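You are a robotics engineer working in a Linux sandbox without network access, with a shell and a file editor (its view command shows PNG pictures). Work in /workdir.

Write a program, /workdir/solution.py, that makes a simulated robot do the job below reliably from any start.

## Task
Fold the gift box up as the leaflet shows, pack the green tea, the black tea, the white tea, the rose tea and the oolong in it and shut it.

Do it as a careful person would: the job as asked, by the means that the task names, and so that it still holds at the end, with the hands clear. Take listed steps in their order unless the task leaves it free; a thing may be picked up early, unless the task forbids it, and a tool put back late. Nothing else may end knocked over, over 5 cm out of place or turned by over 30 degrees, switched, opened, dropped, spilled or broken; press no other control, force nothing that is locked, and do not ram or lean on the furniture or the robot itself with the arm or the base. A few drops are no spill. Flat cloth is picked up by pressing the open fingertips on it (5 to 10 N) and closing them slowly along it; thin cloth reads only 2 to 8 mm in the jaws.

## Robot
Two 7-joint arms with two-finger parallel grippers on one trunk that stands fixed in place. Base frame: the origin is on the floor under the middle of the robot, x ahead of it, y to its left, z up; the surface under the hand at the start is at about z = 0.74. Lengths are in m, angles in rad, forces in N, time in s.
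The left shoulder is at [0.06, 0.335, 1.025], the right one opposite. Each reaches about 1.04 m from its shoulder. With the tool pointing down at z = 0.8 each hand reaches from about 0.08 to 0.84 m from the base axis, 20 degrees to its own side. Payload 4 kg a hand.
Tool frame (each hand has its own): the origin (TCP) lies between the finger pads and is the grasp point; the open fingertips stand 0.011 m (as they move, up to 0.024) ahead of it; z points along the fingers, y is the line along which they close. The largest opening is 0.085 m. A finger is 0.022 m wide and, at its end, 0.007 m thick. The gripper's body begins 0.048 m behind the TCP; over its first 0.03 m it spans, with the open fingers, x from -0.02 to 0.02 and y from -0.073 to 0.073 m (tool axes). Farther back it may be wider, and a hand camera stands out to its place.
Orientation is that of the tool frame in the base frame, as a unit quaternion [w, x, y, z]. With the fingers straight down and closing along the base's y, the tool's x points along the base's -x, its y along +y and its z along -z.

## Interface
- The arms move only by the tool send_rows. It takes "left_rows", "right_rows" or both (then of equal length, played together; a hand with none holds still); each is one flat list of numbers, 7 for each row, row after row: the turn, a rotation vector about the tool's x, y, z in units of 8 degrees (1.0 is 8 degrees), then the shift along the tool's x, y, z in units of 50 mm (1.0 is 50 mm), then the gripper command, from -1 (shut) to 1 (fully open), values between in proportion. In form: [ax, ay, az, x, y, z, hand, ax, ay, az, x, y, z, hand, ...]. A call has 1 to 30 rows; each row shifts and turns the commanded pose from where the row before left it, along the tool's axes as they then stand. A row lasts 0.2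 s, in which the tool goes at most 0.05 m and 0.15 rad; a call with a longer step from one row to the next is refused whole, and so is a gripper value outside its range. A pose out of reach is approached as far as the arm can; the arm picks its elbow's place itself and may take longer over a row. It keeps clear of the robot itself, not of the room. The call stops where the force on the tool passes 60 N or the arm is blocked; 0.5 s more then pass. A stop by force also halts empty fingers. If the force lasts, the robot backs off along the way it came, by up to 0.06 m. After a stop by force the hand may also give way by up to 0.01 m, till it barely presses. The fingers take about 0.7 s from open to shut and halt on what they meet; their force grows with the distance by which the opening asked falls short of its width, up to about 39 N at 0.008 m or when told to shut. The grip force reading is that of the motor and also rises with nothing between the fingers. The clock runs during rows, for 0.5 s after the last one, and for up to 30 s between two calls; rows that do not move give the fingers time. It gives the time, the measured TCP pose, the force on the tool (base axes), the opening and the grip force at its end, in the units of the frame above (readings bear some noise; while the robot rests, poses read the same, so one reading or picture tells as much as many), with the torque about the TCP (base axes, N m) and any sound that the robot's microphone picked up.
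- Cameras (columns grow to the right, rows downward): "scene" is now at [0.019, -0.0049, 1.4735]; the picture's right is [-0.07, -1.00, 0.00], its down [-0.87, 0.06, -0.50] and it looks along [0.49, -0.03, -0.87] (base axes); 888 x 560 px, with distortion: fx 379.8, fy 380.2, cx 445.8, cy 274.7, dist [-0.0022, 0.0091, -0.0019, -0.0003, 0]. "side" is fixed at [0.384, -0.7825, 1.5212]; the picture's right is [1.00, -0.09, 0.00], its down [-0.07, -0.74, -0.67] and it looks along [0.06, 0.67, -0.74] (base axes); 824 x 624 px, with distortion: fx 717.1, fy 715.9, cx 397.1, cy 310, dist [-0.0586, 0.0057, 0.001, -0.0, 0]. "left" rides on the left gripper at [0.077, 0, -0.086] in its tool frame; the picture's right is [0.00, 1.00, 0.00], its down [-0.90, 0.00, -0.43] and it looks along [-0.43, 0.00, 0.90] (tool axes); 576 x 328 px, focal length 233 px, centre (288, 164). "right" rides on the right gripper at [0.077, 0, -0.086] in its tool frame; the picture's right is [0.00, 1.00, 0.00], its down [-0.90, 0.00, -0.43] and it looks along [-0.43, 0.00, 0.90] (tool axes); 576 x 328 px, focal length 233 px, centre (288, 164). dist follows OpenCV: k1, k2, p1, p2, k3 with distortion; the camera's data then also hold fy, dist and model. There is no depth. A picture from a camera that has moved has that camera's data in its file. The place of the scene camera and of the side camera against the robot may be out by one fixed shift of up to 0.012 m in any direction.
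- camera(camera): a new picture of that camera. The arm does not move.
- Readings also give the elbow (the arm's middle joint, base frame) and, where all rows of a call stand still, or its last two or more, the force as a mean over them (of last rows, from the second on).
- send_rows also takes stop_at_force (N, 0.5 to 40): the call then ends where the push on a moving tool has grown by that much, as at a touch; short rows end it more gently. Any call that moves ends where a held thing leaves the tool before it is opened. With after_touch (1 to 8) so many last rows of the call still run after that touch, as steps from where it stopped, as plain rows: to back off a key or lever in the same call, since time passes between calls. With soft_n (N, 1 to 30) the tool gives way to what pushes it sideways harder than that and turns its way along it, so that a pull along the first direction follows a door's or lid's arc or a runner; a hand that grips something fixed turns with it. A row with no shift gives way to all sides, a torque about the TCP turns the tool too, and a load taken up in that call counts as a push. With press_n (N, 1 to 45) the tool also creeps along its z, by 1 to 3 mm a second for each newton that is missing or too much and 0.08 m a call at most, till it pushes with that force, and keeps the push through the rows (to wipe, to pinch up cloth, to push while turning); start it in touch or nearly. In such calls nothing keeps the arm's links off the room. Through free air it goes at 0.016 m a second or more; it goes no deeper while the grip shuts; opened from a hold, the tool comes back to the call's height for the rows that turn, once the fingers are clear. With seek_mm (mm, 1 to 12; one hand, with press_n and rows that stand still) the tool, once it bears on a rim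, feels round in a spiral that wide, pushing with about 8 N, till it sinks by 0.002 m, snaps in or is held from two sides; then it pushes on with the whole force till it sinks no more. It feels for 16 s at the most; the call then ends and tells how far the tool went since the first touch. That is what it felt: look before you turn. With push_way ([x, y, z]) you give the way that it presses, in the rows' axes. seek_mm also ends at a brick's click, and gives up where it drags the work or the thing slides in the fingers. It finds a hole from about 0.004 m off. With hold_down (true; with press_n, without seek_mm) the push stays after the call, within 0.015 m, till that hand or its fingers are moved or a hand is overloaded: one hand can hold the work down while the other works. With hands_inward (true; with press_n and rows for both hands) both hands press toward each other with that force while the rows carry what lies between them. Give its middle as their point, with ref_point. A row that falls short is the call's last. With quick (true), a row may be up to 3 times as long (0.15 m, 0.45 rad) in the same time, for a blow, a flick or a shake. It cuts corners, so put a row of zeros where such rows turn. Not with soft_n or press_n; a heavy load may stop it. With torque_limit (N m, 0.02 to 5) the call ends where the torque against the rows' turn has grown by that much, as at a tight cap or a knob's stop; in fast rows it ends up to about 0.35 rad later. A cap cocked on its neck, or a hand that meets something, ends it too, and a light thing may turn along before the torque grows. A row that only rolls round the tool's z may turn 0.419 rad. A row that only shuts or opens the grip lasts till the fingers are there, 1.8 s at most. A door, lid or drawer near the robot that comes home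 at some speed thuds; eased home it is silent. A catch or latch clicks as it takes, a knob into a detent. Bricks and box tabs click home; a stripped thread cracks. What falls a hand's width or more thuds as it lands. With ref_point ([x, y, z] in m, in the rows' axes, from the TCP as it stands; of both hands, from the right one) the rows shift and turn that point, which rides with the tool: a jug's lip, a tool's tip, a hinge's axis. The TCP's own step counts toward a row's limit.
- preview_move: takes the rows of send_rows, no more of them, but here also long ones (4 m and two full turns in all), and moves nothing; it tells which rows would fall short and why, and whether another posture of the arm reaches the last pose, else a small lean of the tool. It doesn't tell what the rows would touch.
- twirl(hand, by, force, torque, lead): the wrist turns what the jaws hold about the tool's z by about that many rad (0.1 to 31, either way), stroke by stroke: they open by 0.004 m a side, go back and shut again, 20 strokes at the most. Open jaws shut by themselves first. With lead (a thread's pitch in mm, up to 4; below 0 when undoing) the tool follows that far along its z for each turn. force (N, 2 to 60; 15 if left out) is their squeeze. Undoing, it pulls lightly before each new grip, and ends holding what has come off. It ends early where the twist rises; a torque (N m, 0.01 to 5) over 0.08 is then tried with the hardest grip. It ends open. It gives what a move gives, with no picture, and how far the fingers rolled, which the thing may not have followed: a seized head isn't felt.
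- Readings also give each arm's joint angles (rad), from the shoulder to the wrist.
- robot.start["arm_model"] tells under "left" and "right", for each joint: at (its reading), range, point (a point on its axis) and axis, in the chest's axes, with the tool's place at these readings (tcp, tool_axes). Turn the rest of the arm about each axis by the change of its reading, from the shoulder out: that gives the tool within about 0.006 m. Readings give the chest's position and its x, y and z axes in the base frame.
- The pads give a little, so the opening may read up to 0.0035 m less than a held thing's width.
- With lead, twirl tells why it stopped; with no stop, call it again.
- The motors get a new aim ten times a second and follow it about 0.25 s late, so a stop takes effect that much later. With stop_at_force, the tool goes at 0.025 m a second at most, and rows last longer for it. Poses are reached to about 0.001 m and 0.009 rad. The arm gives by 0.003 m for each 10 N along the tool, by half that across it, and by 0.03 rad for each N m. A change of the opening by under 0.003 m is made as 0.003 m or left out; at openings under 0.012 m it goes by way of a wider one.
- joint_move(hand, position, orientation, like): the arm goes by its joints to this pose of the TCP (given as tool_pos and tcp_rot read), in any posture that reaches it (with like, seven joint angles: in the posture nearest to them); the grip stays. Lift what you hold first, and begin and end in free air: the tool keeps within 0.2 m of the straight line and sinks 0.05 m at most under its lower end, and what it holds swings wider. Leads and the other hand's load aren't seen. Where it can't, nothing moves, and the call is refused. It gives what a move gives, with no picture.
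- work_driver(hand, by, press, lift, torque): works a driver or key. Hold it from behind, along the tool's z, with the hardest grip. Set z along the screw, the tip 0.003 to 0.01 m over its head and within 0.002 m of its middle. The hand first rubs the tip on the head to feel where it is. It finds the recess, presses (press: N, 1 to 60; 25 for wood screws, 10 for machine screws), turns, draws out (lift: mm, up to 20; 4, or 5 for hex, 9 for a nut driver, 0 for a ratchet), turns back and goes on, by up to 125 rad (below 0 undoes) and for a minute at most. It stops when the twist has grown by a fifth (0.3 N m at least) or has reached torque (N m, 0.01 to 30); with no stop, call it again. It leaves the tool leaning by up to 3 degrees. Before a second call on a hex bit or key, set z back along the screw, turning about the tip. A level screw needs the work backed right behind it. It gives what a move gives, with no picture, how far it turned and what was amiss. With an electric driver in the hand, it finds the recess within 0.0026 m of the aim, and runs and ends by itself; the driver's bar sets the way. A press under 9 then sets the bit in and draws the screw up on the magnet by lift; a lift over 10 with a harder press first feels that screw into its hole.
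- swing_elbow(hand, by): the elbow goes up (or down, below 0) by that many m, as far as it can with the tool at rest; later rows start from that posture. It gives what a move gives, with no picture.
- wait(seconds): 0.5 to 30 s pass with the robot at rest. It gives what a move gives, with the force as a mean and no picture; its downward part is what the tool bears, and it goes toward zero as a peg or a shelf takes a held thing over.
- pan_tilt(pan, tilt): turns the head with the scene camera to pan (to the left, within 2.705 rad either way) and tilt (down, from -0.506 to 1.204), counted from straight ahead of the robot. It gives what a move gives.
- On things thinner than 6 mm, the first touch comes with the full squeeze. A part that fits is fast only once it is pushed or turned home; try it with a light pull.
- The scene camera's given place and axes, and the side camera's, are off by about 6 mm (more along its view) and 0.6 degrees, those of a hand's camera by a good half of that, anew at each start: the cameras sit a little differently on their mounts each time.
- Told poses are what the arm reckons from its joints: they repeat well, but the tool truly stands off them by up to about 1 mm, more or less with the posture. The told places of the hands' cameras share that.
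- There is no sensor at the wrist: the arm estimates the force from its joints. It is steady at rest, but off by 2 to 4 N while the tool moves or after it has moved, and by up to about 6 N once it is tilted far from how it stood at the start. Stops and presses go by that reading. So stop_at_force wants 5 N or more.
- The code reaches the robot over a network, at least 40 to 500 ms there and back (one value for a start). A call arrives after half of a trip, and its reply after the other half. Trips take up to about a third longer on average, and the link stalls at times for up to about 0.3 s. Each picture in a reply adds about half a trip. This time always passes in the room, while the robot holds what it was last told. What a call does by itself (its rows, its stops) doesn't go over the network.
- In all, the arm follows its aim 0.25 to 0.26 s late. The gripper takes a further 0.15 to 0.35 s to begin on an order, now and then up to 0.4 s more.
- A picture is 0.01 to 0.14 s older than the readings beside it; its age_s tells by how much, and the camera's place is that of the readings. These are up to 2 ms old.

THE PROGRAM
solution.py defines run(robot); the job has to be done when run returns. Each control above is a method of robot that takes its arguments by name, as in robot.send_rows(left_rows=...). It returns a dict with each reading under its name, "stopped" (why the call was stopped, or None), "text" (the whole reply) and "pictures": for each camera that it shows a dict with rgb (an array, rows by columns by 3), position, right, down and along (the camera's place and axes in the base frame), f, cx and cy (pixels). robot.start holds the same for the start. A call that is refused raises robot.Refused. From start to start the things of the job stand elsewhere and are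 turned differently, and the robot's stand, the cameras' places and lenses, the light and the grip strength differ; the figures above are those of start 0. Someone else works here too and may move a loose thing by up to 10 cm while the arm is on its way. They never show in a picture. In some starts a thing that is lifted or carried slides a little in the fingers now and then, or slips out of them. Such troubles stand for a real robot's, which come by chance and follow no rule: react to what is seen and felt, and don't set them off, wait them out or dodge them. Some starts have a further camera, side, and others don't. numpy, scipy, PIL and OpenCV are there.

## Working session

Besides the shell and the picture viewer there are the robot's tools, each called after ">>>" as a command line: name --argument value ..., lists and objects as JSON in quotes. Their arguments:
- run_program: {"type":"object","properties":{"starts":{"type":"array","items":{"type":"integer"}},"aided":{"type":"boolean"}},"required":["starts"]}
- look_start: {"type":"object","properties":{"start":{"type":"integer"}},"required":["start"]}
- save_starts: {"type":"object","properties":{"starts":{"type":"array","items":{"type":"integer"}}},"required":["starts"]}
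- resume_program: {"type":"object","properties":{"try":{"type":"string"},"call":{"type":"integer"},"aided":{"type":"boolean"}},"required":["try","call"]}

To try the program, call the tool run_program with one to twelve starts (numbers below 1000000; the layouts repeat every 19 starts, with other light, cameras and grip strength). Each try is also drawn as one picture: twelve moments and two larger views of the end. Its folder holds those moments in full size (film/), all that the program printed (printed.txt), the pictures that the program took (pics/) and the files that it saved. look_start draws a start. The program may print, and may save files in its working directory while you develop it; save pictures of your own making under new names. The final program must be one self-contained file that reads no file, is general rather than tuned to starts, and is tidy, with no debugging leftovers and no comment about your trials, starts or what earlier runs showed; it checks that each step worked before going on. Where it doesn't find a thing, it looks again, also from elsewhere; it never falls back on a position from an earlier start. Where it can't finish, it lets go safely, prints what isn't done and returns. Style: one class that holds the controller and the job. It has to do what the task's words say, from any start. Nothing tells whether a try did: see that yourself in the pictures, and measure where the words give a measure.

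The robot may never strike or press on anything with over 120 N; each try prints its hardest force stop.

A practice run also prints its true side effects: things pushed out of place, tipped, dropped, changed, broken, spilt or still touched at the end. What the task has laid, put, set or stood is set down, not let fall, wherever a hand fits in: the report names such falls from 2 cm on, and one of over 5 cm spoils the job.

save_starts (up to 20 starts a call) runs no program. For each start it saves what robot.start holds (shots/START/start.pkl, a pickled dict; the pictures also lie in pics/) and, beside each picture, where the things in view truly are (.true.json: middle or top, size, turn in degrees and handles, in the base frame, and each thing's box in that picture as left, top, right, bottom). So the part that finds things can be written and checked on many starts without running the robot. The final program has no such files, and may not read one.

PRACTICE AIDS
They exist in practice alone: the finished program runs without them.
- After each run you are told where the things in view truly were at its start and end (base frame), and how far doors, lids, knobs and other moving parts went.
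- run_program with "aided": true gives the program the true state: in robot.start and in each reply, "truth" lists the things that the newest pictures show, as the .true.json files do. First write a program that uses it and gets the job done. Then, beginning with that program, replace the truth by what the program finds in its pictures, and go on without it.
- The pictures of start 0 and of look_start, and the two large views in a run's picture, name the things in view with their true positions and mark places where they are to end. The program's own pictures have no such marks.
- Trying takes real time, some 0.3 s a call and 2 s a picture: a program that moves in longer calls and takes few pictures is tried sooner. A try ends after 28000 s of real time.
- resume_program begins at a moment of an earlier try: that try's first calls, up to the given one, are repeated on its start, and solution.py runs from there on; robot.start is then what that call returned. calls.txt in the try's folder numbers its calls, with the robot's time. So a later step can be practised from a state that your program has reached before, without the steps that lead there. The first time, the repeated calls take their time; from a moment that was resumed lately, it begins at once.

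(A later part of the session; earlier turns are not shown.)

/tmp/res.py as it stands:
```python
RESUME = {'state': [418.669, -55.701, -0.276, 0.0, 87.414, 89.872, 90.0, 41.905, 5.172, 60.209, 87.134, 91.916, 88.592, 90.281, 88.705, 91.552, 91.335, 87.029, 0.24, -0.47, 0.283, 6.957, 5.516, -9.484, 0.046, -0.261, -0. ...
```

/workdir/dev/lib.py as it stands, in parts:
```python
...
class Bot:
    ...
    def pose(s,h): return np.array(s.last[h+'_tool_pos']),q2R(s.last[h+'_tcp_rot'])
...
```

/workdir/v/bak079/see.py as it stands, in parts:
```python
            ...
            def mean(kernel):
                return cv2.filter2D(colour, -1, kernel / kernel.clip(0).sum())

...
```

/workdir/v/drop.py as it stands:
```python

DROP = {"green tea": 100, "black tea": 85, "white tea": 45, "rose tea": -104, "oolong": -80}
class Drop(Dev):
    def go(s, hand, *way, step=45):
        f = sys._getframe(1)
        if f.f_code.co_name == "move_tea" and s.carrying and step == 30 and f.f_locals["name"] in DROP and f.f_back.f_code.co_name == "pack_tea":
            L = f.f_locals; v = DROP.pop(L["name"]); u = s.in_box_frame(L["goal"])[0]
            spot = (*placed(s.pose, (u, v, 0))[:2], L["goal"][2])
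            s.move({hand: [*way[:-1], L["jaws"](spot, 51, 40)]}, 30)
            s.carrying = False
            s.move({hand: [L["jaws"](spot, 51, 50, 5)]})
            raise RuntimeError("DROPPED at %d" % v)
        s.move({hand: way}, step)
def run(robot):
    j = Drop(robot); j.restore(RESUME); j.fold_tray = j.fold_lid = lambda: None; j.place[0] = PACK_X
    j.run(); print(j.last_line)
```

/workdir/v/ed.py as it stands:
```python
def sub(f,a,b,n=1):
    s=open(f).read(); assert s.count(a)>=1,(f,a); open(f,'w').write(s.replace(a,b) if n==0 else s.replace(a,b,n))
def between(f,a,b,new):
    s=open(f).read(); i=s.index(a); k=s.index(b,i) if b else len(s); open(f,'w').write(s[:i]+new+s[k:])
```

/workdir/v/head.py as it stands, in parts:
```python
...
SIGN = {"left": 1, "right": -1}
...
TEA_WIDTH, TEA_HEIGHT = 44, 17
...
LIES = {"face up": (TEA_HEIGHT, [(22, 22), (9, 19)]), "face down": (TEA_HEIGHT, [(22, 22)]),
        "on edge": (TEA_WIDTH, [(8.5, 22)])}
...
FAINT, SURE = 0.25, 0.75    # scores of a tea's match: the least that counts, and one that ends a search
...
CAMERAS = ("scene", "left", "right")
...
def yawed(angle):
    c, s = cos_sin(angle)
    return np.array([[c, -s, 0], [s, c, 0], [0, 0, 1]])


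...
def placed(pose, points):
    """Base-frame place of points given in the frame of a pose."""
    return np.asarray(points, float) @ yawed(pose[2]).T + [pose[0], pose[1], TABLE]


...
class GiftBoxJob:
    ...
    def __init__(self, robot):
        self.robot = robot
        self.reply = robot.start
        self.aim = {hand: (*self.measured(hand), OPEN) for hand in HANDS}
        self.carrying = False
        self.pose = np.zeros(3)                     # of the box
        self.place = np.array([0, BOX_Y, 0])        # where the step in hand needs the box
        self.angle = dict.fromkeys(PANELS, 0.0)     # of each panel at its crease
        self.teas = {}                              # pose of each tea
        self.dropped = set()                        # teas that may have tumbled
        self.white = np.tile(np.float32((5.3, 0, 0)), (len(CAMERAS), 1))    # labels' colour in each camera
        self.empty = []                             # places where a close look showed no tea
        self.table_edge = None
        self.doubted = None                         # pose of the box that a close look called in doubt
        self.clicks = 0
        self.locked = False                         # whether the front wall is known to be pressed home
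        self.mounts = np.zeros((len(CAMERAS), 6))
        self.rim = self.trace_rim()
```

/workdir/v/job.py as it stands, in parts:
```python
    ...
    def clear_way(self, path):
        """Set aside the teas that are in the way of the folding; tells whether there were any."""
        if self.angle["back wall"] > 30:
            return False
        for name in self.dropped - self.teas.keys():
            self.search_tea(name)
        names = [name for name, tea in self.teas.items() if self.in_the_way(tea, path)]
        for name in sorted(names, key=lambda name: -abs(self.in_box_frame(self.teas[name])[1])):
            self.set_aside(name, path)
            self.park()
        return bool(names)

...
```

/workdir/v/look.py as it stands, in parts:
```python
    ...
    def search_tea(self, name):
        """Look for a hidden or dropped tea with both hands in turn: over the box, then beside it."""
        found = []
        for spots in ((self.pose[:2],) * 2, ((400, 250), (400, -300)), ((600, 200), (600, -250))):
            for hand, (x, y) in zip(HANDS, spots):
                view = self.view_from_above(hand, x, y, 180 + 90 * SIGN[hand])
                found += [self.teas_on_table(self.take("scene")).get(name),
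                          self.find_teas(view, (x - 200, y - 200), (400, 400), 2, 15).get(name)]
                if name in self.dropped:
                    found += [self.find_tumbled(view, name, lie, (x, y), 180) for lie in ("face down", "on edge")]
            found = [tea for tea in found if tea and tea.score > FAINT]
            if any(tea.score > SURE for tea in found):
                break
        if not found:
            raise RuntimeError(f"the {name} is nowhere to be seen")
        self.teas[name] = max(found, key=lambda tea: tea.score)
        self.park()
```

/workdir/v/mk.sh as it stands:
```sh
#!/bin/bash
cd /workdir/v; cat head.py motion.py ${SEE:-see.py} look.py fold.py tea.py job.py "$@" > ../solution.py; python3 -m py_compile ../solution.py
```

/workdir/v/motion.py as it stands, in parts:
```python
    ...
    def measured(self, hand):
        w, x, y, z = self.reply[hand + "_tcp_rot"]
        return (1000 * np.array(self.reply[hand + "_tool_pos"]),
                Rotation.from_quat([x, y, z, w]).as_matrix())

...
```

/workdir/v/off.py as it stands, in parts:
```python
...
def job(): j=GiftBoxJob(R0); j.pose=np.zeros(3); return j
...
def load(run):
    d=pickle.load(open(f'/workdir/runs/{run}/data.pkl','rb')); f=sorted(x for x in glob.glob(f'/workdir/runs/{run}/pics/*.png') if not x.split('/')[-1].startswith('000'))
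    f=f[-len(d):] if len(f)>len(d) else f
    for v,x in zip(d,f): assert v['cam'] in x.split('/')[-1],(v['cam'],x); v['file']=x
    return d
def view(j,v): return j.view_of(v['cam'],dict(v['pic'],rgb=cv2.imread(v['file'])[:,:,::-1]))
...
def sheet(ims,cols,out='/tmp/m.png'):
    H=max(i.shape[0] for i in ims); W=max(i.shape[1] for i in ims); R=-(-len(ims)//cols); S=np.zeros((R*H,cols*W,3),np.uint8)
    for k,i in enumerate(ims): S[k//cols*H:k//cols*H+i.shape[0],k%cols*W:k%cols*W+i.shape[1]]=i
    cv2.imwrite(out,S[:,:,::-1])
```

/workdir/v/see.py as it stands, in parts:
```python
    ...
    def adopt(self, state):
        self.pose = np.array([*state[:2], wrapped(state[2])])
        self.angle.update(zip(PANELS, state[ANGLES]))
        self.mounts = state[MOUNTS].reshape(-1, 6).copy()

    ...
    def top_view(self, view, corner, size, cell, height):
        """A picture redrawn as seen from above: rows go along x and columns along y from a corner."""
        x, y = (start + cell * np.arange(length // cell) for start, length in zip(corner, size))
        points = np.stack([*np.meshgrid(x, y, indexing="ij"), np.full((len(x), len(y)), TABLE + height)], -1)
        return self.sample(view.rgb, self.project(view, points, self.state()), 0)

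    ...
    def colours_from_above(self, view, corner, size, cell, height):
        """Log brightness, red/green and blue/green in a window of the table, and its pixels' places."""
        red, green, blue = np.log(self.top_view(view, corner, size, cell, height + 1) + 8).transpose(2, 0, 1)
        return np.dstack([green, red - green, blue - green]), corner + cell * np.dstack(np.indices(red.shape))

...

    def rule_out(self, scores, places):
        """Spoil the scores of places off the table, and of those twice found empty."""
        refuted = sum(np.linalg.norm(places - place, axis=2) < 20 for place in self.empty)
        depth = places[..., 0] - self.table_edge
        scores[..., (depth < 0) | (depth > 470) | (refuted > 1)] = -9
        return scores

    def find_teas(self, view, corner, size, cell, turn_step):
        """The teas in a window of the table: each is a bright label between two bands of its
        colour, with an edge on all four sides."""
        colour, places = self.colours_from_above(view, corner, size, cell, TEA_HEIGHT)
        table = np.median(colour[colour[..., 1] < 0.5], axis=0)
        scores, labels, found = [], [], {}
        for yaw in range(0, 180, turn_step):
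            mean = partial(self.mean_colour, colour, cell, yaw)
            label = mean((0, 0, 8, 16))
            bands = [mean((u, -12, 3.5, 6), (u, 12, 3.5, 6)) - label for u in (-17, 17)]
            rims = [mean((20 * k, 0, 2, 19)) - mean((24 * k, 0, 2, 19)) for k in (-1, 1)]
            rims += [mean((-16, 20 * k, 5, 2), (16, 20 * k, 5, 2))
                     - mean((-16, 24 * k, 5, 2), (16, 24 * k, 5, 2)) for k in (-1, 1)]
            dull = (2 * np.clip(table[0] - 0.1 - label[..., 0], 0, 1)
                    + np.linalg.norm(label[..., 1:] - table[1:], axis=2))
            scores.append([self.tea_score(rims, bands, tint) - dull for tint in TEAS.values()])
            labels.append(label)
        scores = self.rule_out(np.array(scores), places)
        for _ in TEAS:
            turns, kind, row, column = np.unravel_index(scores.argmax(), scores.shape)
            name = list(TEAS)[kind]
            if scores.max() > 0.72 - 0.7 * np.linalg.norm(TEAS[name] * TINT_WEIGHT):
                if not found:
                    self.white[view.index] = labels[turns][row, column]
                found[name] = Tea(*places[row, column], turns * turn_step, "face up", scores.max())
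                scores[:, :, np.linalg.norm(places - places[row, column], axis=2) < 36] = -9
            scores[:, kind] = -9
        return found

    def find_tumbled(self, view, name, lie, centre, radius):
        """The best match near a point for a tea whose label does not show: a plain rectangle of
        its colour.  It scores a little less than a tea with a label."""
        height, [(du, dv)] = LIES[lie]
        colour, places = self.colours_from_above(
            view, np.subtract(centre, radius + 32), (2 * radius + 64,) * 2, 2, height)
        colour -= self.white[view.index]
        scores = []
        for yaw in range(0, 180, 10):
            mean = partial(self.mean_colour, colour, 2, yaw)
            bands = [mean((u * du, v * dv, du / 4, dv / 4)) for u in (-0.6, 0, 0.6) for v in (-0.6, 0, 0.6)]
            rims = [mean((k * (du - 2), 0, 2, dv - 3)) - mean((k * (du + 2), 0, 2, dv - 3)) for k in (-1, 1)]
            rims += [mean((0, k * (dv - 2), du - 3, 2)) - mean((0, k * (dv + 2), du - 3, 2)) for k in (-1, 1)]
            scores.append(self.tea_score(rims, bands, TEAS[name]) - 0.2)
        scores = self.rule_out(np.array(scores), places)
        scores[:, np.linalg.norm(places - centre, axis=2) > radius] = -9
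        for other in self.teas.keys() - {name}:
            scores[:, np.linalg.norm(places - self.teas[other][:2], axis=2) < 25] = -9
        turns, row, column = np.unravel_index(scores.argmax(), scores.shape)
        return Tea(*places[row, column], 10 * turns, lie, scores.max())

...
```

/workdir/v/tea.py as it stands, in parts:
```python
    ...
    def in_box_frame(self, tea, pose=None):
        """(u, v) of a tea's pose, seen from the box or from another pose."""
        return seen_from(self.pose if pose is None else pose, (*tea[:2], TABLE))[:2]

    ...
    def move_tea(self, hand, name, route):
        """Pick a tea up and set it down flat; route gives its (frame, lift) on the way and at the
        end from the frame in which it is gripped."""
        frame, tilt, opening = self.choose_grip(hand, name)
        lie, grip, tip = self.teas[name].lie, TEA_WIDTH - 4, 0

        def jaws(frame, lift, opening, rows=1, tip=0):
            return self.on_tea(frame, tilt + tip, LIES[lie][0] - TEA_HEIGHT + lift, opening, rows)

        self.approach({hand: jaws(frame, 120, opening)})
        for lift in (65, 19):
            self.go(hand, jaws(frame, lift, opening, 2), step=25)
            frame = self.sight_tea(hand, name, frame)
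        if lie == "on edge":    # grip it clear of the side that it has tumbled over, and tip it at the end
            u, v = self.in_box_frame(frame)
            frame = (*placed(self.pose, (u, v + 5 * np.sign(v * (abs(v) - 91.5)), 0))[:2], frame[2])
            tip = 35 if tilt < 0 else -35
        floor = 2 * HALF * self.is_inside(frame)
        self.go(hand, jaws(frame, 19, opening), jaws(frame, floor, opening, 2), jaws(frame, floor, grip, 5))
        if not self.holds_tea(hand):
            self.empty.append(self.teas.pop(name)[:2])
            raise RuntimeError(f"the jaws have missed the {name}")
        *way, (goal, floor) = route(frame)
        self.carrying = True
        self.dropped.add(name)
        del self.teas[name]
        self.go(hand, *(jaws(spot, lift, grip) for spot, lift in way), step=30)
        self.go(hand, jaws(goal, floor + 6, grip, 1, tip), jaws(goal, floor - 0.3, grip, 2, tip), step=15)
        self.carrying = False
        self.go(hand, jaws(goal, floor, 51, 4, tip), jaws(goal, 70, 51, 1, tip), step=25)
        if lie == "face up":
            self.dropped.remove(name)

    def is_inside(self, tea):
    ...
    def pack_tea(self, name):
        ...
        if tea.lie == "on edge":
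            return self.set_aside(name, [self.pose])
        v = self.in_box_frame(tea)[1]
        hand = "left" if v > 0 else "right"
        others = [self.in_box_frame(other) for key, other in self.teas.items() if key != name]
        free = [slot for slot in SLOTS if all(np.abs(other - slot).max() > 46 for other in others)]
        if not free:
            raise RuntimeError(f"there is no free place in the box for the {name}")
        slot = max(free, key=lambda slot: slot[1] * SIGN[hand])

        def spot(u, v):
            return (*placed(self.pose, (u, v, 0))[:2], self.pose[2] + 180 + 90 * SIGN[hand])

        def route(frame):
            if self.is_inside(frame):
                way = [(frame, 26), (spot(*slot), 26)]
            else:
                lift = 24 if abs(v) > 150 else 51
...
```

```bash
cd /workdir/v && cat > t18.py <<'E'
from off import *
d=load('081_start33'); j=job(); j.table_edge=295; ims=[]
for v in d:
    if v['n']>80: break
    j.adopt(v['state']); vw=view(j,v)
    if v['tag']=='sight_tea':
        p=1000*np.array(v['read'][v['cam']+'_tool_pos']); f=j.find_teas(vw,p[:2]-75,(150,150),2,10); print(v['n'],list(f),j.white[vw.index].round(2).tolist())
    if v['tag']=='view_from_above' and v['n'] in (16,19,37,40,74,77):
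        n='green tea' if v['n']<60 else 'black tea'
        c=placed(j.pose,((37,142,0),(34,54,0),(-29,76,0))[(v['n']>30)+(v['n']>60)])[:2]
        for lie in ('face down','on edge'):
            r=j.find_tumbled(vw,n,lie,c,14); col,pl=j.colours_from_above(vw,np.array(r[:2])-4,(10,10),2,LIES[lie][0])
            print(v['n'],v['cam'],lie,j.in_box_frame(r),r.yaw,round(float(r.score),2),col.mean((0,1)).round(2).tolist(),j.white[vw.index].round(2).tolist())
        ims.append(cv2.resize(j.top_view(vw,c-70,(140,140),0.5,17 if v['n']<60 else 44).astype(np.uint8),None,fx=1.3,fy=1.3))
sheet(ims,3)
E
python3 t18.py
```

```text
3 ['green tea', 'white tea'] [5.260000228881836, 0.019999999552965164, -0.15000000596046448]
5 ['green tea', 'black tea'] [5.170000076293945, 0.019999999552965164, -0.17000000178813934]
16 left face down [ 37. 142.] 0 0.76 [5.059999942779541, -0.3799999952316284, -0.47999998927116394] [5.170000076293945, 0.019999999552965164, -0.17000000178813934]
16 left on edge [ 37.1 128. ] 100 -0.06 [5.070000171661377, -0.3700000047683716, -0.4699999988079071] [5.170000076293945, 0.019999999552965164, -0.17000000178813934]
19 right face down [ 37. 138.] 0 0.32 [4.900000095367432, -0.3400000035762787, -0.47999998927116394] [5.300000190734863, 0.0, 0.0]
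19 right on edge [ 35. 138.] 120 0.66 [4.900000095367432, -0.3400000035762787, -0.47999998927116394] [5.300000190734863, 0.0, 0.0]
24 [] [5.170000076293945, 0.019999999552965164, -0.17000000178813934]
26 ['white tea', 'black tea'] [4.929999828338623, -0.019999999552965164, -0.07000000029802322]
37 left face down [34. 54.] 0 1.04 [4.909999847412109, -0.3700000047683716, -0.4699999988079071] [4.929999828338623, -0.019999999552965164, -0.07000000029802322]
37 left on edge [32. 44.] 130 0.41 [4.880000114440918, -0.3700000047683716, -0.4699999988079071] [4.929999828338623, -0.019999999552965164, -0.07000000029802322]
40 right face down [34. 54.] 0 1.13 [4.880000114440918, -0.33000001311302185, -0.4699999988079071] [5.300000190734863, 0.0, 0.0]
40 right on edge [28. 58.] 140 0.53 [4.909999847412109, -0.33000001311302185, -0.4699999988079071] [5.300000190734863, 0.0, 0.0]
61 ['black tea'] [5.300000190734863, 0.019999999552965164, -0.1599999964237213]
63 ['black tea', 'white tea'] [5.159999847412109, 0.019999999552965164, -0.15000000596046448]
74 left face down [-31.  88.] 60 -0.08 [4.150000095367432, 0.10999999940395355, -0.10000000149011612] [5.159999847412109, 0.019999999552965164, -0.15000000596046448]
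74 left on edge [-29.  78.] 90 1.09 [4.25, 0.0, -0.03999999910593033] [5.159999847412109, 0.019999999552965164, -0.15000000596046448]
77 right face down [-31.  80.] 0 -0.33 [3.869999885559082, 0.05999999865889549, -0.03999999910593033] [5.300000190734863, 0.0, 0.0]
77 right on edge [-29.  78.] 90 1.22 [4.090000152587891, 0.03999999910593033, -0.029999999329447746] [5.300000190734863, 0.0, 0.0]
```

View /tmp/m.png

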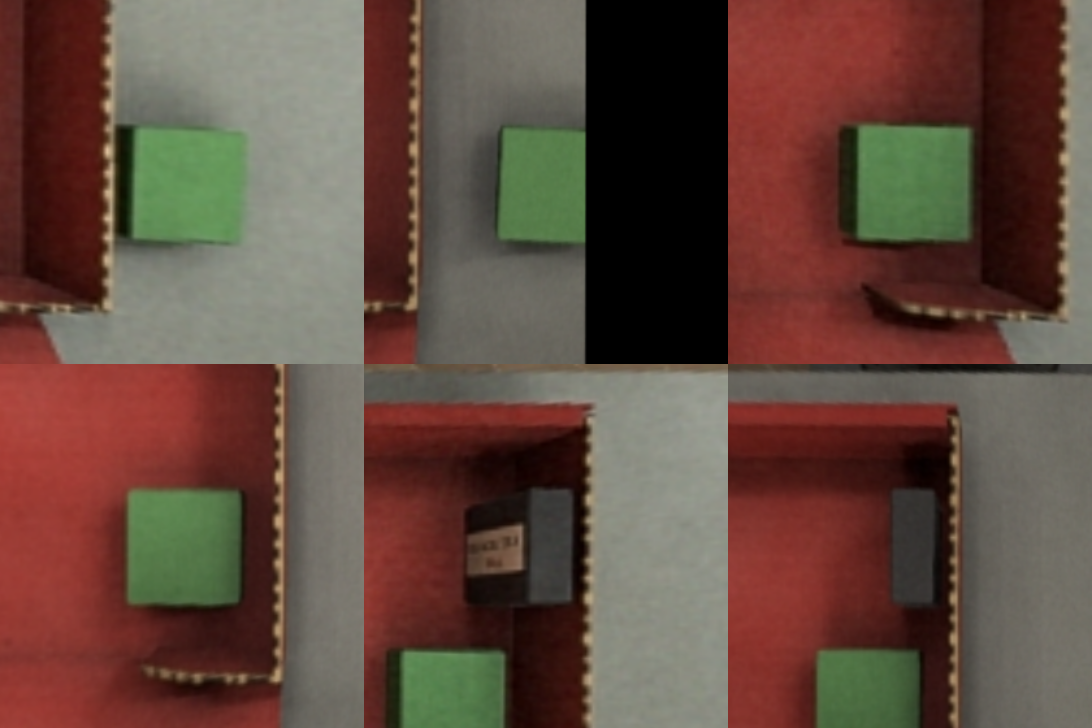

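```bash
cd /workdir/v && python3 - <<'E'
from ed import *
sub('head.py','''        self.dropped = set()                        # teas that may have tumbled
        self.white = np.tile(np.float32((5.3, 0, 0)), (len(CAMERAS), 1))    # labels' colour in each camera
''','''        self.dropped = {}                           # where each tea that may have tumbled left the hand
        self.labels = [[] for _ in CAMERAS]         # colours of the teas' labels as each camera saw them
''')
sub('see.py','''                if not found:
                    self.white[view.index] = labels[turns][row, column]
''','''                if scores.max() > SURE:
                    self.labels[view.index].append(labels[turns][row, column])
''')
sub('see.py','colour -= self.white[view.index]','colour -= np.median(self.labels[view.index] or sum(self.labels, []), axis=0)')
between('see.py','    def rule_out(','    def find_teas(','''    def rule_out(self, scores, places):
        """Spoil the scores of places off the table, on the lid, or twice found empty."""
        refuted = sum(np.linalg.norm(places - place, axis=2) < 20 for place in self.empty)
        depth = places[..., 0] - self.table_edge
        u, v = np.moveaxis((places - self.pose[:2]) @ yawed(self.pose[2])[:2, :2], 2, 0)
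        scores[..., (depth < 0) | (depth > 470) | ((abs(u - 200) < 115) & (abs(v) < 105)) | (refuted > 1)] = -9
        return scores

''')
sub('look.py','''                    found += [self.find_tumbled(view, name, lie, (x, y), 180) for lie in ("face down", "on edge")]
''','''                    found += [self.find_tumbled(view, name, lie, self.dropped[name], 130)
                              for lie in ("face down", "on edge")]
''')
sub('tea.py','''        self.dropped.add(name)
        del self.teas[name]
        self.go(hand, *(jaws(spot, lift, grip) for spot, lift in way), step=30)
        self.go(hand, jaws(goal, floor + 6, grip, 1, tip), jaws(goal, floor - 0.3, grip, 2, tip), step=15)
        self.carrying = False
''','''        del self.teas[name]
        try:
            self.go(hand, *(jaws(spot, lift, grip) for spot, lift in way), step=30)
            self.go(hand, jaws(goal, floor + 6, grip, 1, tip), jaws(goal, floor - 0.3, grip, 2, tip), step=15)
        finally:
            self.dropped[name] = self.measured(hand)[0][:2]
            self.carrying = False
''')
sub('tea.py','self.dropped.remove(name)','del self.dropped[name]')
sub('job.py','self.dropped - self.teas.keys()','self.dropped.keys() - self.teas.keys()')
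sub('motion.py','''        self.carrying = False
''','')
E
grep -n "carrying" *.py | grep -v "sol_\|drop.py\|aid0"; cd ..;  v/mk.sh aid.py /tmp/res.py drop.py
```

```text
head.py:145:        self.carrying = False
motion.py:69:            if why and "left the tool" in why and not self.carrying:
tea.py:86:        self.carrying = True
tea.py:93:            self.carrying = False
```

>>> resume_program --try "079_start33" --call 278 --aided true

```text
start 33: the program ran to its end; ended at 1064 s after 367 calls; force stops 0; side effects: white tea was let fall 2 cm into its place; picture: runs/082_start33/film.png
truly, at the start (base frame, m): gift box middle [0.509, -0.078, 0.741], turned -70.0 degrees; green tea middle [0.388, 0.137, 0.748], turned -101.0 degrees; gift box inside top [0.511, -0.078, 0.743], turned -70.0 degrees; black tea middle [0.615, 0.236, 0.748], turned 62.0 degrees; white tea middle [0.449, 0.278, 0.748], turned -16.0 degrees; rose tea middle [0.41, -0.363, 0.748], turned 94.0 degrees; oolong middle [0.49, -0.346, 0.748], turned 177.0 degrees; gift box left back ear middle [0.567, 0.063, 0.741], turned to 0.0 degrees (shut 90.0, open 0.0); gift box right side middle [0.547, -0.185, 0.741], turned to 0.0 degrees (shut 90.0, open 0.0); gift box right front ear middle [0.448, -0.221, 0.741], turned to -0.0 degrees (shut 90.0, open 0.0); gift box left side middle [0.471, 0.028, 0.741], turned to 0.0 degrees (shut 90.0, open 0.0); gift box left lid wing middle [0.666, 0.088, 0.741], turned to 0.0 degrees (shut 90.0, open 0.0); gift box front wall middle [0.412, -0.114, 0.741], turned to -0.0 degrees (shut 90.0, open 0.0); gift box wall top middle [0.388, -0.122, 0.741], turned to -0.0 degrees (shut 90.0, open 0.0); gift box right back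 ear middle [0.644, -0.15, 0.741], turned to 0.0 degrees (shut 90.0, open 0.0); gift box inner wall middle [0.365, -0.13, 0.741], turned to 0.0 degrees (shut 90.0, open 0.0)
truly, at the end (base frame, m): gift box middle [0.423, -0.057, 0.741], turned -90.0 degrees; green tea middle [0.479, 0.0, 0.751], turned 92.0 degrees; gift box inside top [0.424, -0.057, 0.743], turned -90.0 degrees; black tea middle [0.391, 0.006, 0.751], turned 81.0 degrees; white tea middle [0.433, -0.021, 0.751], turned -6.0 degrees; rose tea middle [0.458, -0.111, 0.751], turned 89.0 degrees; oolong middle [0.49, -0.346, 0.748], turned 177.0 degrees; gift box right lid wing middle [0.584, -0.145, 0.835], turned to 87.9 degrees (shut 90.0, open 0.0); gift box left lid wing middle [0.584, 0.03, 0.835], turned to 90.7 degrees (shut 90.0, open 0.0); gift box right side middle [0.422, -0.148, 0.763], turned to 89.8 degrees (shut 90.0, open 0.0); gift box left side middle [0.423, 0.034, 0.763], turned to 91.7 degrees (shut 90.0, open 0.0); gift box right back ear middle [0.5, -0.124, 0.763], turned to 92.1 degrees (shut 90.0, open 0.0); gift box left back ear middle [0.502, 0.01, 0.762], turned to 87.6 degrees (shut 90.0, open 0.0); gift box lid flap middle [0.644, -0.057, 0.891], turned to 59.7 degrees (shut 90.0, open 0.0); gift box lid middle [0.593, -0.057, 0.821], turned to 4.9 degrees (shut 90.0, open 0.0); gift box wall top middle [0.344, -0.057, 0.784], turned to 93.4 degrees (shut 90.0, open 0.0)
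truly, parts that move: gift box left back ear turns from 90 (shut) to 0 (open) degrees: 0 at the start, 0 to 90.6 on the way, 87.6 at the end; gift box right side turns from 90 (shut) to 0 (open) degrees: 0 at the start, 0 to 89.8 on the way, 89.8 at the end; gift box right front ear turns from 90 (shut) to 0 (open) degrees: -0 at the start, -0 to 89.5 on the way, 89.5 at the end; gift box left side turns from 90 (shut) to 0 (open) degrees: 0 at the start, 0 to 91.8 on the way, 91.7 at the end; gift box left lid wing turns from 90 (shut) to 0 (open) degrees: 0 at the start, 0 to 90.8 on the way, 90.7 at the end; gift box front wall turns from 90 (shut) to 0 (open) degrees: -0 at the start, -0 to 90.6 on the way, 89.3 at the end; gift box wall top turns from 90 (shut) to 0 (open) degrees: -0 at the start, -0 to 94.7 on the way, 93.4 at the end; gift box right back ear turns from 90 (shut) to 0 (open) degrees: 0 at the start, 0 to 92.3 on the way, 92.1 at the end
pack the green tea: DROPPED at 100
pack the black tea: DROPPED at 85
pack the black tea: stopped in row 5 (left hand): the held thing left the tool; the commanded pose is now the measured one
pack the white tea: DROPPED at 45
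pack the white tea: the white tea is no longer there
pack the white tea: the white tea is no longer there
pack the white tea: the white tea is no longer there
pack the white tea: stopped in row 3 (left hand): the held thing left the tool; the commanded pose is now the measured one
pack the white tea: the jaws have missed the white tea
pack the white tea: the white tea is no longer there
pack the white tea: the white tea is no longer there
pack the white tea: the white tea is no longer there
pack the white tea: the white tea is no longer there
pack the white tea: the white tea is no longer there
pack the white tea: the white tea is nowhere to be seen
Stopped: could not pack the white tea. Not done: packing the teas, shutting the box.
LOOK 365 1059s q0.85 [423.7 -56.4  -0.3] err[ 0.7  0.6 -0.3] A=87 B=90/93 C=90 D=39 E=5 F=61 ls=90 lfe=92 lbe=88 lw=91 rs=89 rfe=92 rbe=93 rw=87 !green tea[-25.3  -0.4 -92. ] !white tea
```

```bash
cd /workdir && grep -v "JOINTS\|park\|view_from_above\|back_off" runs/082_start33/log.txt | sed 's/ j\[[^]]*\]//; s/A=8.*rw=8[0-9]//' | cut -c1-170 | sed -n 9,125p
```

```text
LOOK 14 494s q0.83 [418.7 -55.5  -0.2] err[ 0.7  0.5 -0.2]  !green tea
SEARCH green tea [ 39.1 115.3] 80 on edge 1.1
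22 514s move_tea |l [39,116,159] F[0,1,0] w64 g0   
23 515s move_tea |l [38,116,103] F[-1,0,0] w64 g0   
SIGHT green tea [ -0.7  -0.3 408. ]
25 517s move_tea |l [38,114,57] F[-1,0,0] w64 g0 lfe=90  
SIGHT green tea [ -0.7  -0.8 408. ]
27 520s move_tea |l [38,118,35] F[0,1,1] w44 g21   
28 522s move_tea |l [32,221,58] F[-1,-1,-1] w44 g21 green[31,217,45]y-1  
29 524s move_tea |l [32,221,34] F[1,0,-1] w44 g20 green[30,211,25]y79  
30 526s move_tea |l [33,222,105] F[1,0,-3] w51 g0   
LOOK 35 529s q0.85 [418.6 -55.7  -0.2] 
SEARCH green tea [ 35.  225.8] 80 face down 0.81
43 551s move_tea |l [34,227,131] F[0,0,0] w64 g0   
44 552s move_tea |l [34,226,76] F[0,0,1] w64 g0   
46 554s move_tea |l [32,229,30] F[0,-1,0] w64 g0   
48 557s move_tea |l [32,227,7] F[0,0,0] w44 g21 green[33,229,9]y80  
49 560s move_tea |l [34,54,58] F[0,0,-1] w44 g21 green[34,56,60]y90  
50 562s move_tea |l [35,53,10] F[-1,1,-1] w44 g21 green[34,55,12]y90  
51 564s move_tea |l [35,54,80] F[0,0,-2] w51 g0   
LOOK 56 568s q0.84 [418.6 -55.9  -0.2] err[ 0.6  0.1 -0.2]  !green tea
SEARCH green tea [34.9 55.6] 0 face down 1.26
LOOK 67 588s q0.83 [418.6 -55.6  -0.3] err[ 0.6  0.4 -0.3] 
68 593s move_tea |l [191,291,131] F[0,1,-1] w64 g0   
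69 594s move_tea |l [191,291,75] F[-1,-1,0] w64 g0   
SIGHT black tea [ -1.   0. 180.]
71 595s move_tea |l [193,293,30] F[0,0,-1] w64 g0   
SIGHT black tea [  0.   -0.5 180. ]
73 599s move_tea |l [194,292,7] F[-1,0,-1] w44 g21   
74 603s move_tea |l [-29,85,59] F[0,1,-1] w44 g21 black[-29,85,60]y90  
75 605s move_tea |l [-29,85,61] F[1,0,-1] w50 g0 black[-29,76,25]y60  
LOOK 81 612s q0.82 [418.6 -55.6  -0.2] err[ 0.6  0.4 -0.2]  !black tea
SEARCH black tea [-28.9  77.1] 90 on edge 1.07
89 633s move_tea |l [-29,77,160] F[1,0,0] w64 g0   
90 634s move_tea |l [-28,77,105] F[0,1,0] w64 g0   
SIGHT black tea [  0.    0.6 210. ]
92 635s move_tea |l [-29,76,59] F[0,0,0] w64 g0   
SIGHT black tea [ -0.8   0.8 210. ]
94 639s move_tea |l [-29,72,38] F[-1,0,0] w44 g21   
95 641s move_tea |l [-26,220,86] F[0,-1,-2] w44 g21 black[-27,225,73]y-102  
96 643s move_tea |l [-25,220,36] F[2,0,5] w44 g21 black[-26,216,23]y90  
97 646s move_tea |l [-26,222,106] F[1,-1,-1] w51 g0 black[-26,234,8]y90  
LOOK 102 648s q0.83 [418.7 -55.9  -0.2] err[ 0.7  0.1 -0.2] 
103 652s move_tea |l [-24,234,132] F[0,1,0] w64 g0   
104 654s move_tea |l [-25,233,77] F[-1,0,0] w64 g0   
SIGHT black tea [  0.  -1. 180.]
106 655s move_tea |l [-25,232,31] F[1,0,0] w64 g0   
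SIGHT black tea [ -0.2  -1.2 180. ]
108 658s move_tea |l [-25,232,8] F[-1,0,0] w44 g20   
109 660s move_tea |l [-29,164,44] F[-1,1,-2] w40 g0 black[-29,183,8]y91  stopped in row 5 (left hand): the held thing left the tool; the commanded pose is now the 
LOOK 116 667s q0.85 [418.6 -55.9  -0.2] err[ 0.6  0.1 -0.2] 
117 671s move_tea |l [-30,182,131] F[2,0,-1] w64 g0   
118 672s move_tea |l [-31,181,76] F[-1,0,0] w64 g0   
SIGHT black tea [ -0.8  -0.8 179. ]
120 674s move_tea |l [-30,182,29] F[0,1,-1] w64 g0   
SIGHT black tea [ -1.  -1. 179.]
122 677s move_tea |l [-30,182,7] F[0,-1,0] w44 g21   
123 679s move_tea |l [-29,53,58] F[0,1,-1] w44 g21 black[-30,54,59]y90  
124 681s move_tea |l [-29,53,10] F[0,1,0] w44 g22 black[-29,53,12]y90  
125 683s move_tea |l [-29,53,78] F[1,1,-1] w51 g0   
LOOK 130 687s q0.84 [418.5 -56.1  -0.2] err[ 0.5 -0.1 -0.2] 
131 691s move_tea |l [29,334,131] F[0,-1,0] w64 g0   
132 693s move_tea |l [30,335,77] F[1,-2,0] w64 g0   
SIGHT white tea [ -1.   -1.2 270. ]
134 694s move_tea |l [29,333,30] F[2,-1,0] w64 g0   
SIGHT white tea [ -0.8  -1.5 270. ]
136 698s move_tea |l [29,333,8] F[1,0,1] w44 g20   
137 701s move_tea |l [3,45,58] F[-1,1,-1] w44 g21 white[3,46,58]y0  
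138 703s move_tea |l [3,45,59] F[-1,1,-1] w50 g0 white[0,46,28]y-1  
LOOK 144 711s q0.83 [418.6 -55.9  -0.2] err[ 0.6  0.1 -0.2]  !white tea[12.  1.  1.]
145 716s move_tea |l [12,47,131] F[0,-1,-1] w64 g0   
146 717s move_tea |l [12,46,77] F[1,0,-2] w64 g0   
LOOK 152 722s q0.83 [418.6 -55.9  -0.4] err[ 0.6  0.1 -0.4]  !white tea[12.  1.  1.]
153 725s move_tea |l [12,46,132] F[0,0,0] w64 g0   
154 727s move_tea |l [12,47,78] F[0,0,1] w64 g0   
LOOK 160 732s q0.84 [418.6 -55.9  -0.3] err[ 0.6  0.1 -0.3]  !white tea[-15.   4.  61.]
161 736s move_tea |l [-16,49,132] F[0,0,1] w64 g0   
162 738s move_tea |l [-15,50,77] F[0,0,0] w64 g0   
SIGHT white tea [ -8.2   8.5 205. ]
164 740s move_tea |l [-10,52,37] F[-3,-2,13] w65 g3   
LOOK 170 745s q0.81 [418.9 -52.   -1.5] err[ 0.9 -0.  -0.5]  !white tea[-14.   4.  62.]
171 749s move_tea |l [-13,49,133] F[-1,1,-1] w64 g0   
172 750s move_tea |l [-13,48,78] F[0,0,0] w64 g0   
SIGHT white tea [-13.8   5.8 250. ]
174 752s move_tea |l [-11,48,36] F[2,-2,10] w65 g4   
SIGHT white tea [-15.8  13.2 226. ]
176 756s move_tea |l [-14,56,22] F[-3,4,23] w46 g27 box(-4,5,1,-1) green[37,60,11]y84 black[-48,59,11]y77 white[-9,50,24]y-8  
177 756s move_tea |l [-12,45,35] F[0,1,0] w44 g0 box(-4,5,1,-1) white[-6,40,20]y-3  stopped in row 3 (left hand): the held thing left the tool; the commanded pose is now 
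LOOK 184 765s q0.81 [415.6 -47.6  -3.1] err[ 0.6 -0.6 -0.1]  !green tea[ -6.3  -6.4 -86. ] !black tea[16. -8. -2.] !white tea[-31.  18. 153.]
185 769s move_tea |l [-36,52,130] F[1,0,0] w64 g0   
186 771s move_tea |l [-36,52,75] F[0,1,1] w64 g0   
SIGHT white tea [-42.   20.5 349. ]
188 772s move_tea |l [-42,55,39] F[4,4,18] w67 g7 box(-4,-3,1,0) green[39,54,11]y86 black[-49,50,11]y77 white[-7,32,20]y-3 ls=92  
SIGHT white tea [-40.8  23.2 349. ]
190 780s move_tea |l [-47,49,20] F[1,3,22] w46 g11 box(-15,-37,1,1) green[31,20,11]y85 black[-56,28,11]y80 white[-17,4,20]y-10  
191 783s move_tea |l [3,1,32] F[0,0,0] w40 g0 box(5,-56,1,-4) green[56,-2,11]y81 black[-31,11,11]y76 white[6,-16,20]y-14 D=40  
192 785s move_tea |l [5,-1,20] F[-2,5,23] w40 g9 box(5,-56,1,-4)  
193 788s move_tea |l [3,0,78] F[0,0,-2] w52 g0 box(5,-56,1,-4) green[60,-3,11]y81 black[-35,11,11]y76 white[5,-18,11]y-12  
LOOK 198 792s q0.84 [ 418.5 -104.6   -6.8] err[ 0.5 -0.6  0.2]  !green tea[-21.3  53.6 -81. ]
199 796s drag_tray |r [-77,0,71] F[0,-1,0] w40 g0   
201 800s drag_tray |r [-78,0,25] F[0,-1,-1] w10 g26 C=92  
202 801s drag_tray |r [-79,1,25] F[0,0,0] w10 g26 green[50,58,12]y88 black[-45,66,12]y83 white[-2,40,12]y-6  
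203 804s drag_tray |r [-78,0,80] F[0,-2,0] w40 g0 B=88  
LOOK 208 807s q0.87 [421.8 -54.7  -0.1] err[ 0.8  0.3 -0.1]  !green tea[-17.3  -2.4 -88. ] !black tea[ 10. -43.  82.] !white tea[-33.  19. 156.]
209 812s move_tea |l [-36,57,128] F[0,0,0] w54 g0   
210 813s move_tea |l [-36,57,73] F[0,1,0] w54 g0   
SIGHT white tea [-42.2  26.8 270. ]
212 815s move_tea |l [-46,66,37] F[-4,6,21] w57 g8 B=95 C=85  
SIGHT white tea [-42.8  26.8 268. ]
214 818s move_tea |l [-39,62,19] F[8,0,18] w43 g0 box(14,-4,1,0) green[64,53,11]y88 black[-31,61,11]y83 white[12,35,11]y-6  
LOOK 221 825s q0.85 [423.6 -56.5  -0.3] err[ 0.6  0.5 -0.3]  !green tea[-25.3  -0.4 -92. ] !white tea
SEARCH white tea [-16.3  55.9] 120 face up 0.87
229 844s move_tea |l [-17,56,130] F[2,1,0] w64 g0   
230 845s move_tea |l [-17,57,76] F[0,0,1] w64 g0   
LOOK 236 850s q0.83 [423.6 -56.6  -0.3] err[ 0.6  0.4 -0.3]  !green tea[-25.3  -0.4 -92. ] !white tea
SEARCH white tea [53.7 58.3] 0 face up 0.83
244 869s move_tea |l [54,58,131] F[0,0,-1] w64 g0   
```

```bash
cd /workdir/v && python3 - <<'E'
from ed import *
sub('tea.py','''        slot = max(free, key=lambda slot: slot[1] * SIGN[hand])
''','''        # The middle is filled first, so that no tea is carried over another.
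        slot = max(free, key=lambda slot: (slot[1] == 0, slot[1] * SIGN[hand]))
''')
sub('tea.py','''        self.go(hand, jaws(frame, 19, opening), jaws(frame, floor, opening, 2), jaws(frame, floor, grip, 5))
''','''        self.go(hand, jaws(frame, 19, opening), jaws(frame, floor, opening, 2))
        if self.measured(hand)[0][2] > self.aim[hand][0][2] + 5:
            raise RuntimeError(f"a finger has landed on something beside the {name}")
        self.go(hand, jaws(frame, floor, grip, 5))
''')
sub('tea.py','''lie, grip, tip = self.teas[name].lie, TEA_WIDTH - 4, 0''','''lie, grip, tip = self.teas[name].lie, TEA_WIDTH - 4, 0''')
sub('drop.py','"white tea": 45','"white tea": 82')
E
cd ..; v/mk.sh aid.py /tmp/res.py drop.py
```

```text
(no output)
```

>>> resume_program --try "079_start33" --call 278 --aided true

```text
start 33: the program ran to its end; ended at 1113 s after 365 calls; force stops 0; side effects: rose tea was let fall 4 cm into its place; oolong was let fall 4 cm into its place; picture: runs/083_start33/film.png
truly, at the start (base frame, m): gift box middle [0.509, -0.078, 0.741], turned -70.0 degrees; green tea middle [0.388, 0.137, 0.748], turned -101.0 degrees; gift box inside top [0.511, -0.078, 0.743], turned -70.0 degrees; black tea middle [0.615, 0.236, 0.748], turned 62.0 degrees; white tea middle [0.449, 0.278, 0.748], turned -16.0 degrees; rose tea middle [0.41, -0.363, 0.748], turned 94.0 degrees; oolong middle [0.49, -0.346, 0.748], turned 177.0 degrees; gift box left back ear middle [0.567, 0.063, 0.741], turned to 0.0 degrees (shut 90.0, open 0.0); gift box right side middle [0.547, -0.185, 0.741], turned to 0.0 degrees (shut 90.0, open 0.0); gift box right front ear middle [0.448, -0.221, 0.741], turned to -0.0 degrees (shut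 90.0, open 0.0); gift box left side middle [0.471, 0.028, 0.741], turned to 0.0 degrees (shut 90.0, open 0.0); gift box left lid wing middle [0.666, 0.088, 0.741], turned to 0.0 degrees (shut 90.0, open 0.0); gift box front wall middle [0.412, -0.114, 0.741], turned to -0.0 degrees (shut 90.0, open 0.0); gift box wall top middle [0.388, -0.122, 0.741], turned to -0.0 degrees (shut 90.0, open 0.0); gift box right back ear middle [0.644, -0.15, 0.741], turned to 0.0 degrees (shut 90.0, open 0.0); gift box inner wall middle [0.365, -0.13, 0.741], turned to 0.0 degrees (shut 90.0, open 0.0)
truly, at the end (base frame, m): 
truly, parts that move: gift box left back ear turns from 90 (shut) to 0 (open) degrees: 0 at the start, 0 to 90.6 on the way, 88.9 at the end; gift box right side turns from 90 (shut) to 0 (open) degrees: 0 at the start, 0 to 89.1 on the way, 89.1 at the end; gift box right front ear turns from 90 (shut) to 0 (open) degrees: -0 at the start, -0 to -0 on the way, -0 at the end; gift box left side turns from 90 (shut) to 0 (open) degrees: 0 at the start, 0 to 89.1 on the way, 89.1 at the end; gift box left lid wing turns from 90 (shut) to 0 (open) degrees: 0 at the start, 0 to 90.8 on the way, 90.8 at the end; gift box front wall turns from 90 (shut) to 0 (open) degrees: -0 at the start, -0 to 89.3 on the way, 89.3 at the end; gift box wall top turns from 90 (shut) to 0 (open) degrees: -0 at the start, -0 to 89.4 on the way, 89.4 at the end; gift box right back ear turns from 90 (shut) to 0 (open) degrees: 0 at the start, 0 to 92.3 on the way, 92.3 at the end
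pack the green tea: DROPPED at 100
pack the black tea: DROPPED at 85
pack the white tea: DROPPED at 82
pack the rose tea: DROPPED at -104
pack the rose tea: the jaws have missed the rose tea
pack the rose tea: the jaws have missed the rose tea
pack the rose tea: the rose tea is no longer there
pack the rose tea: the rose tea is no longer there
pack the oolong: DROPPED at -80
The box is folded, packed and shut.
LOOK 365 1113s q0.78 [417.7 -56.4  -0.4] A=87 B=90 C=90 D=87 E=92 F=126 ls=87 lfe=92 lbe=88 lw=92 rs=89 rfe=92 rbe=92 rw=87
```

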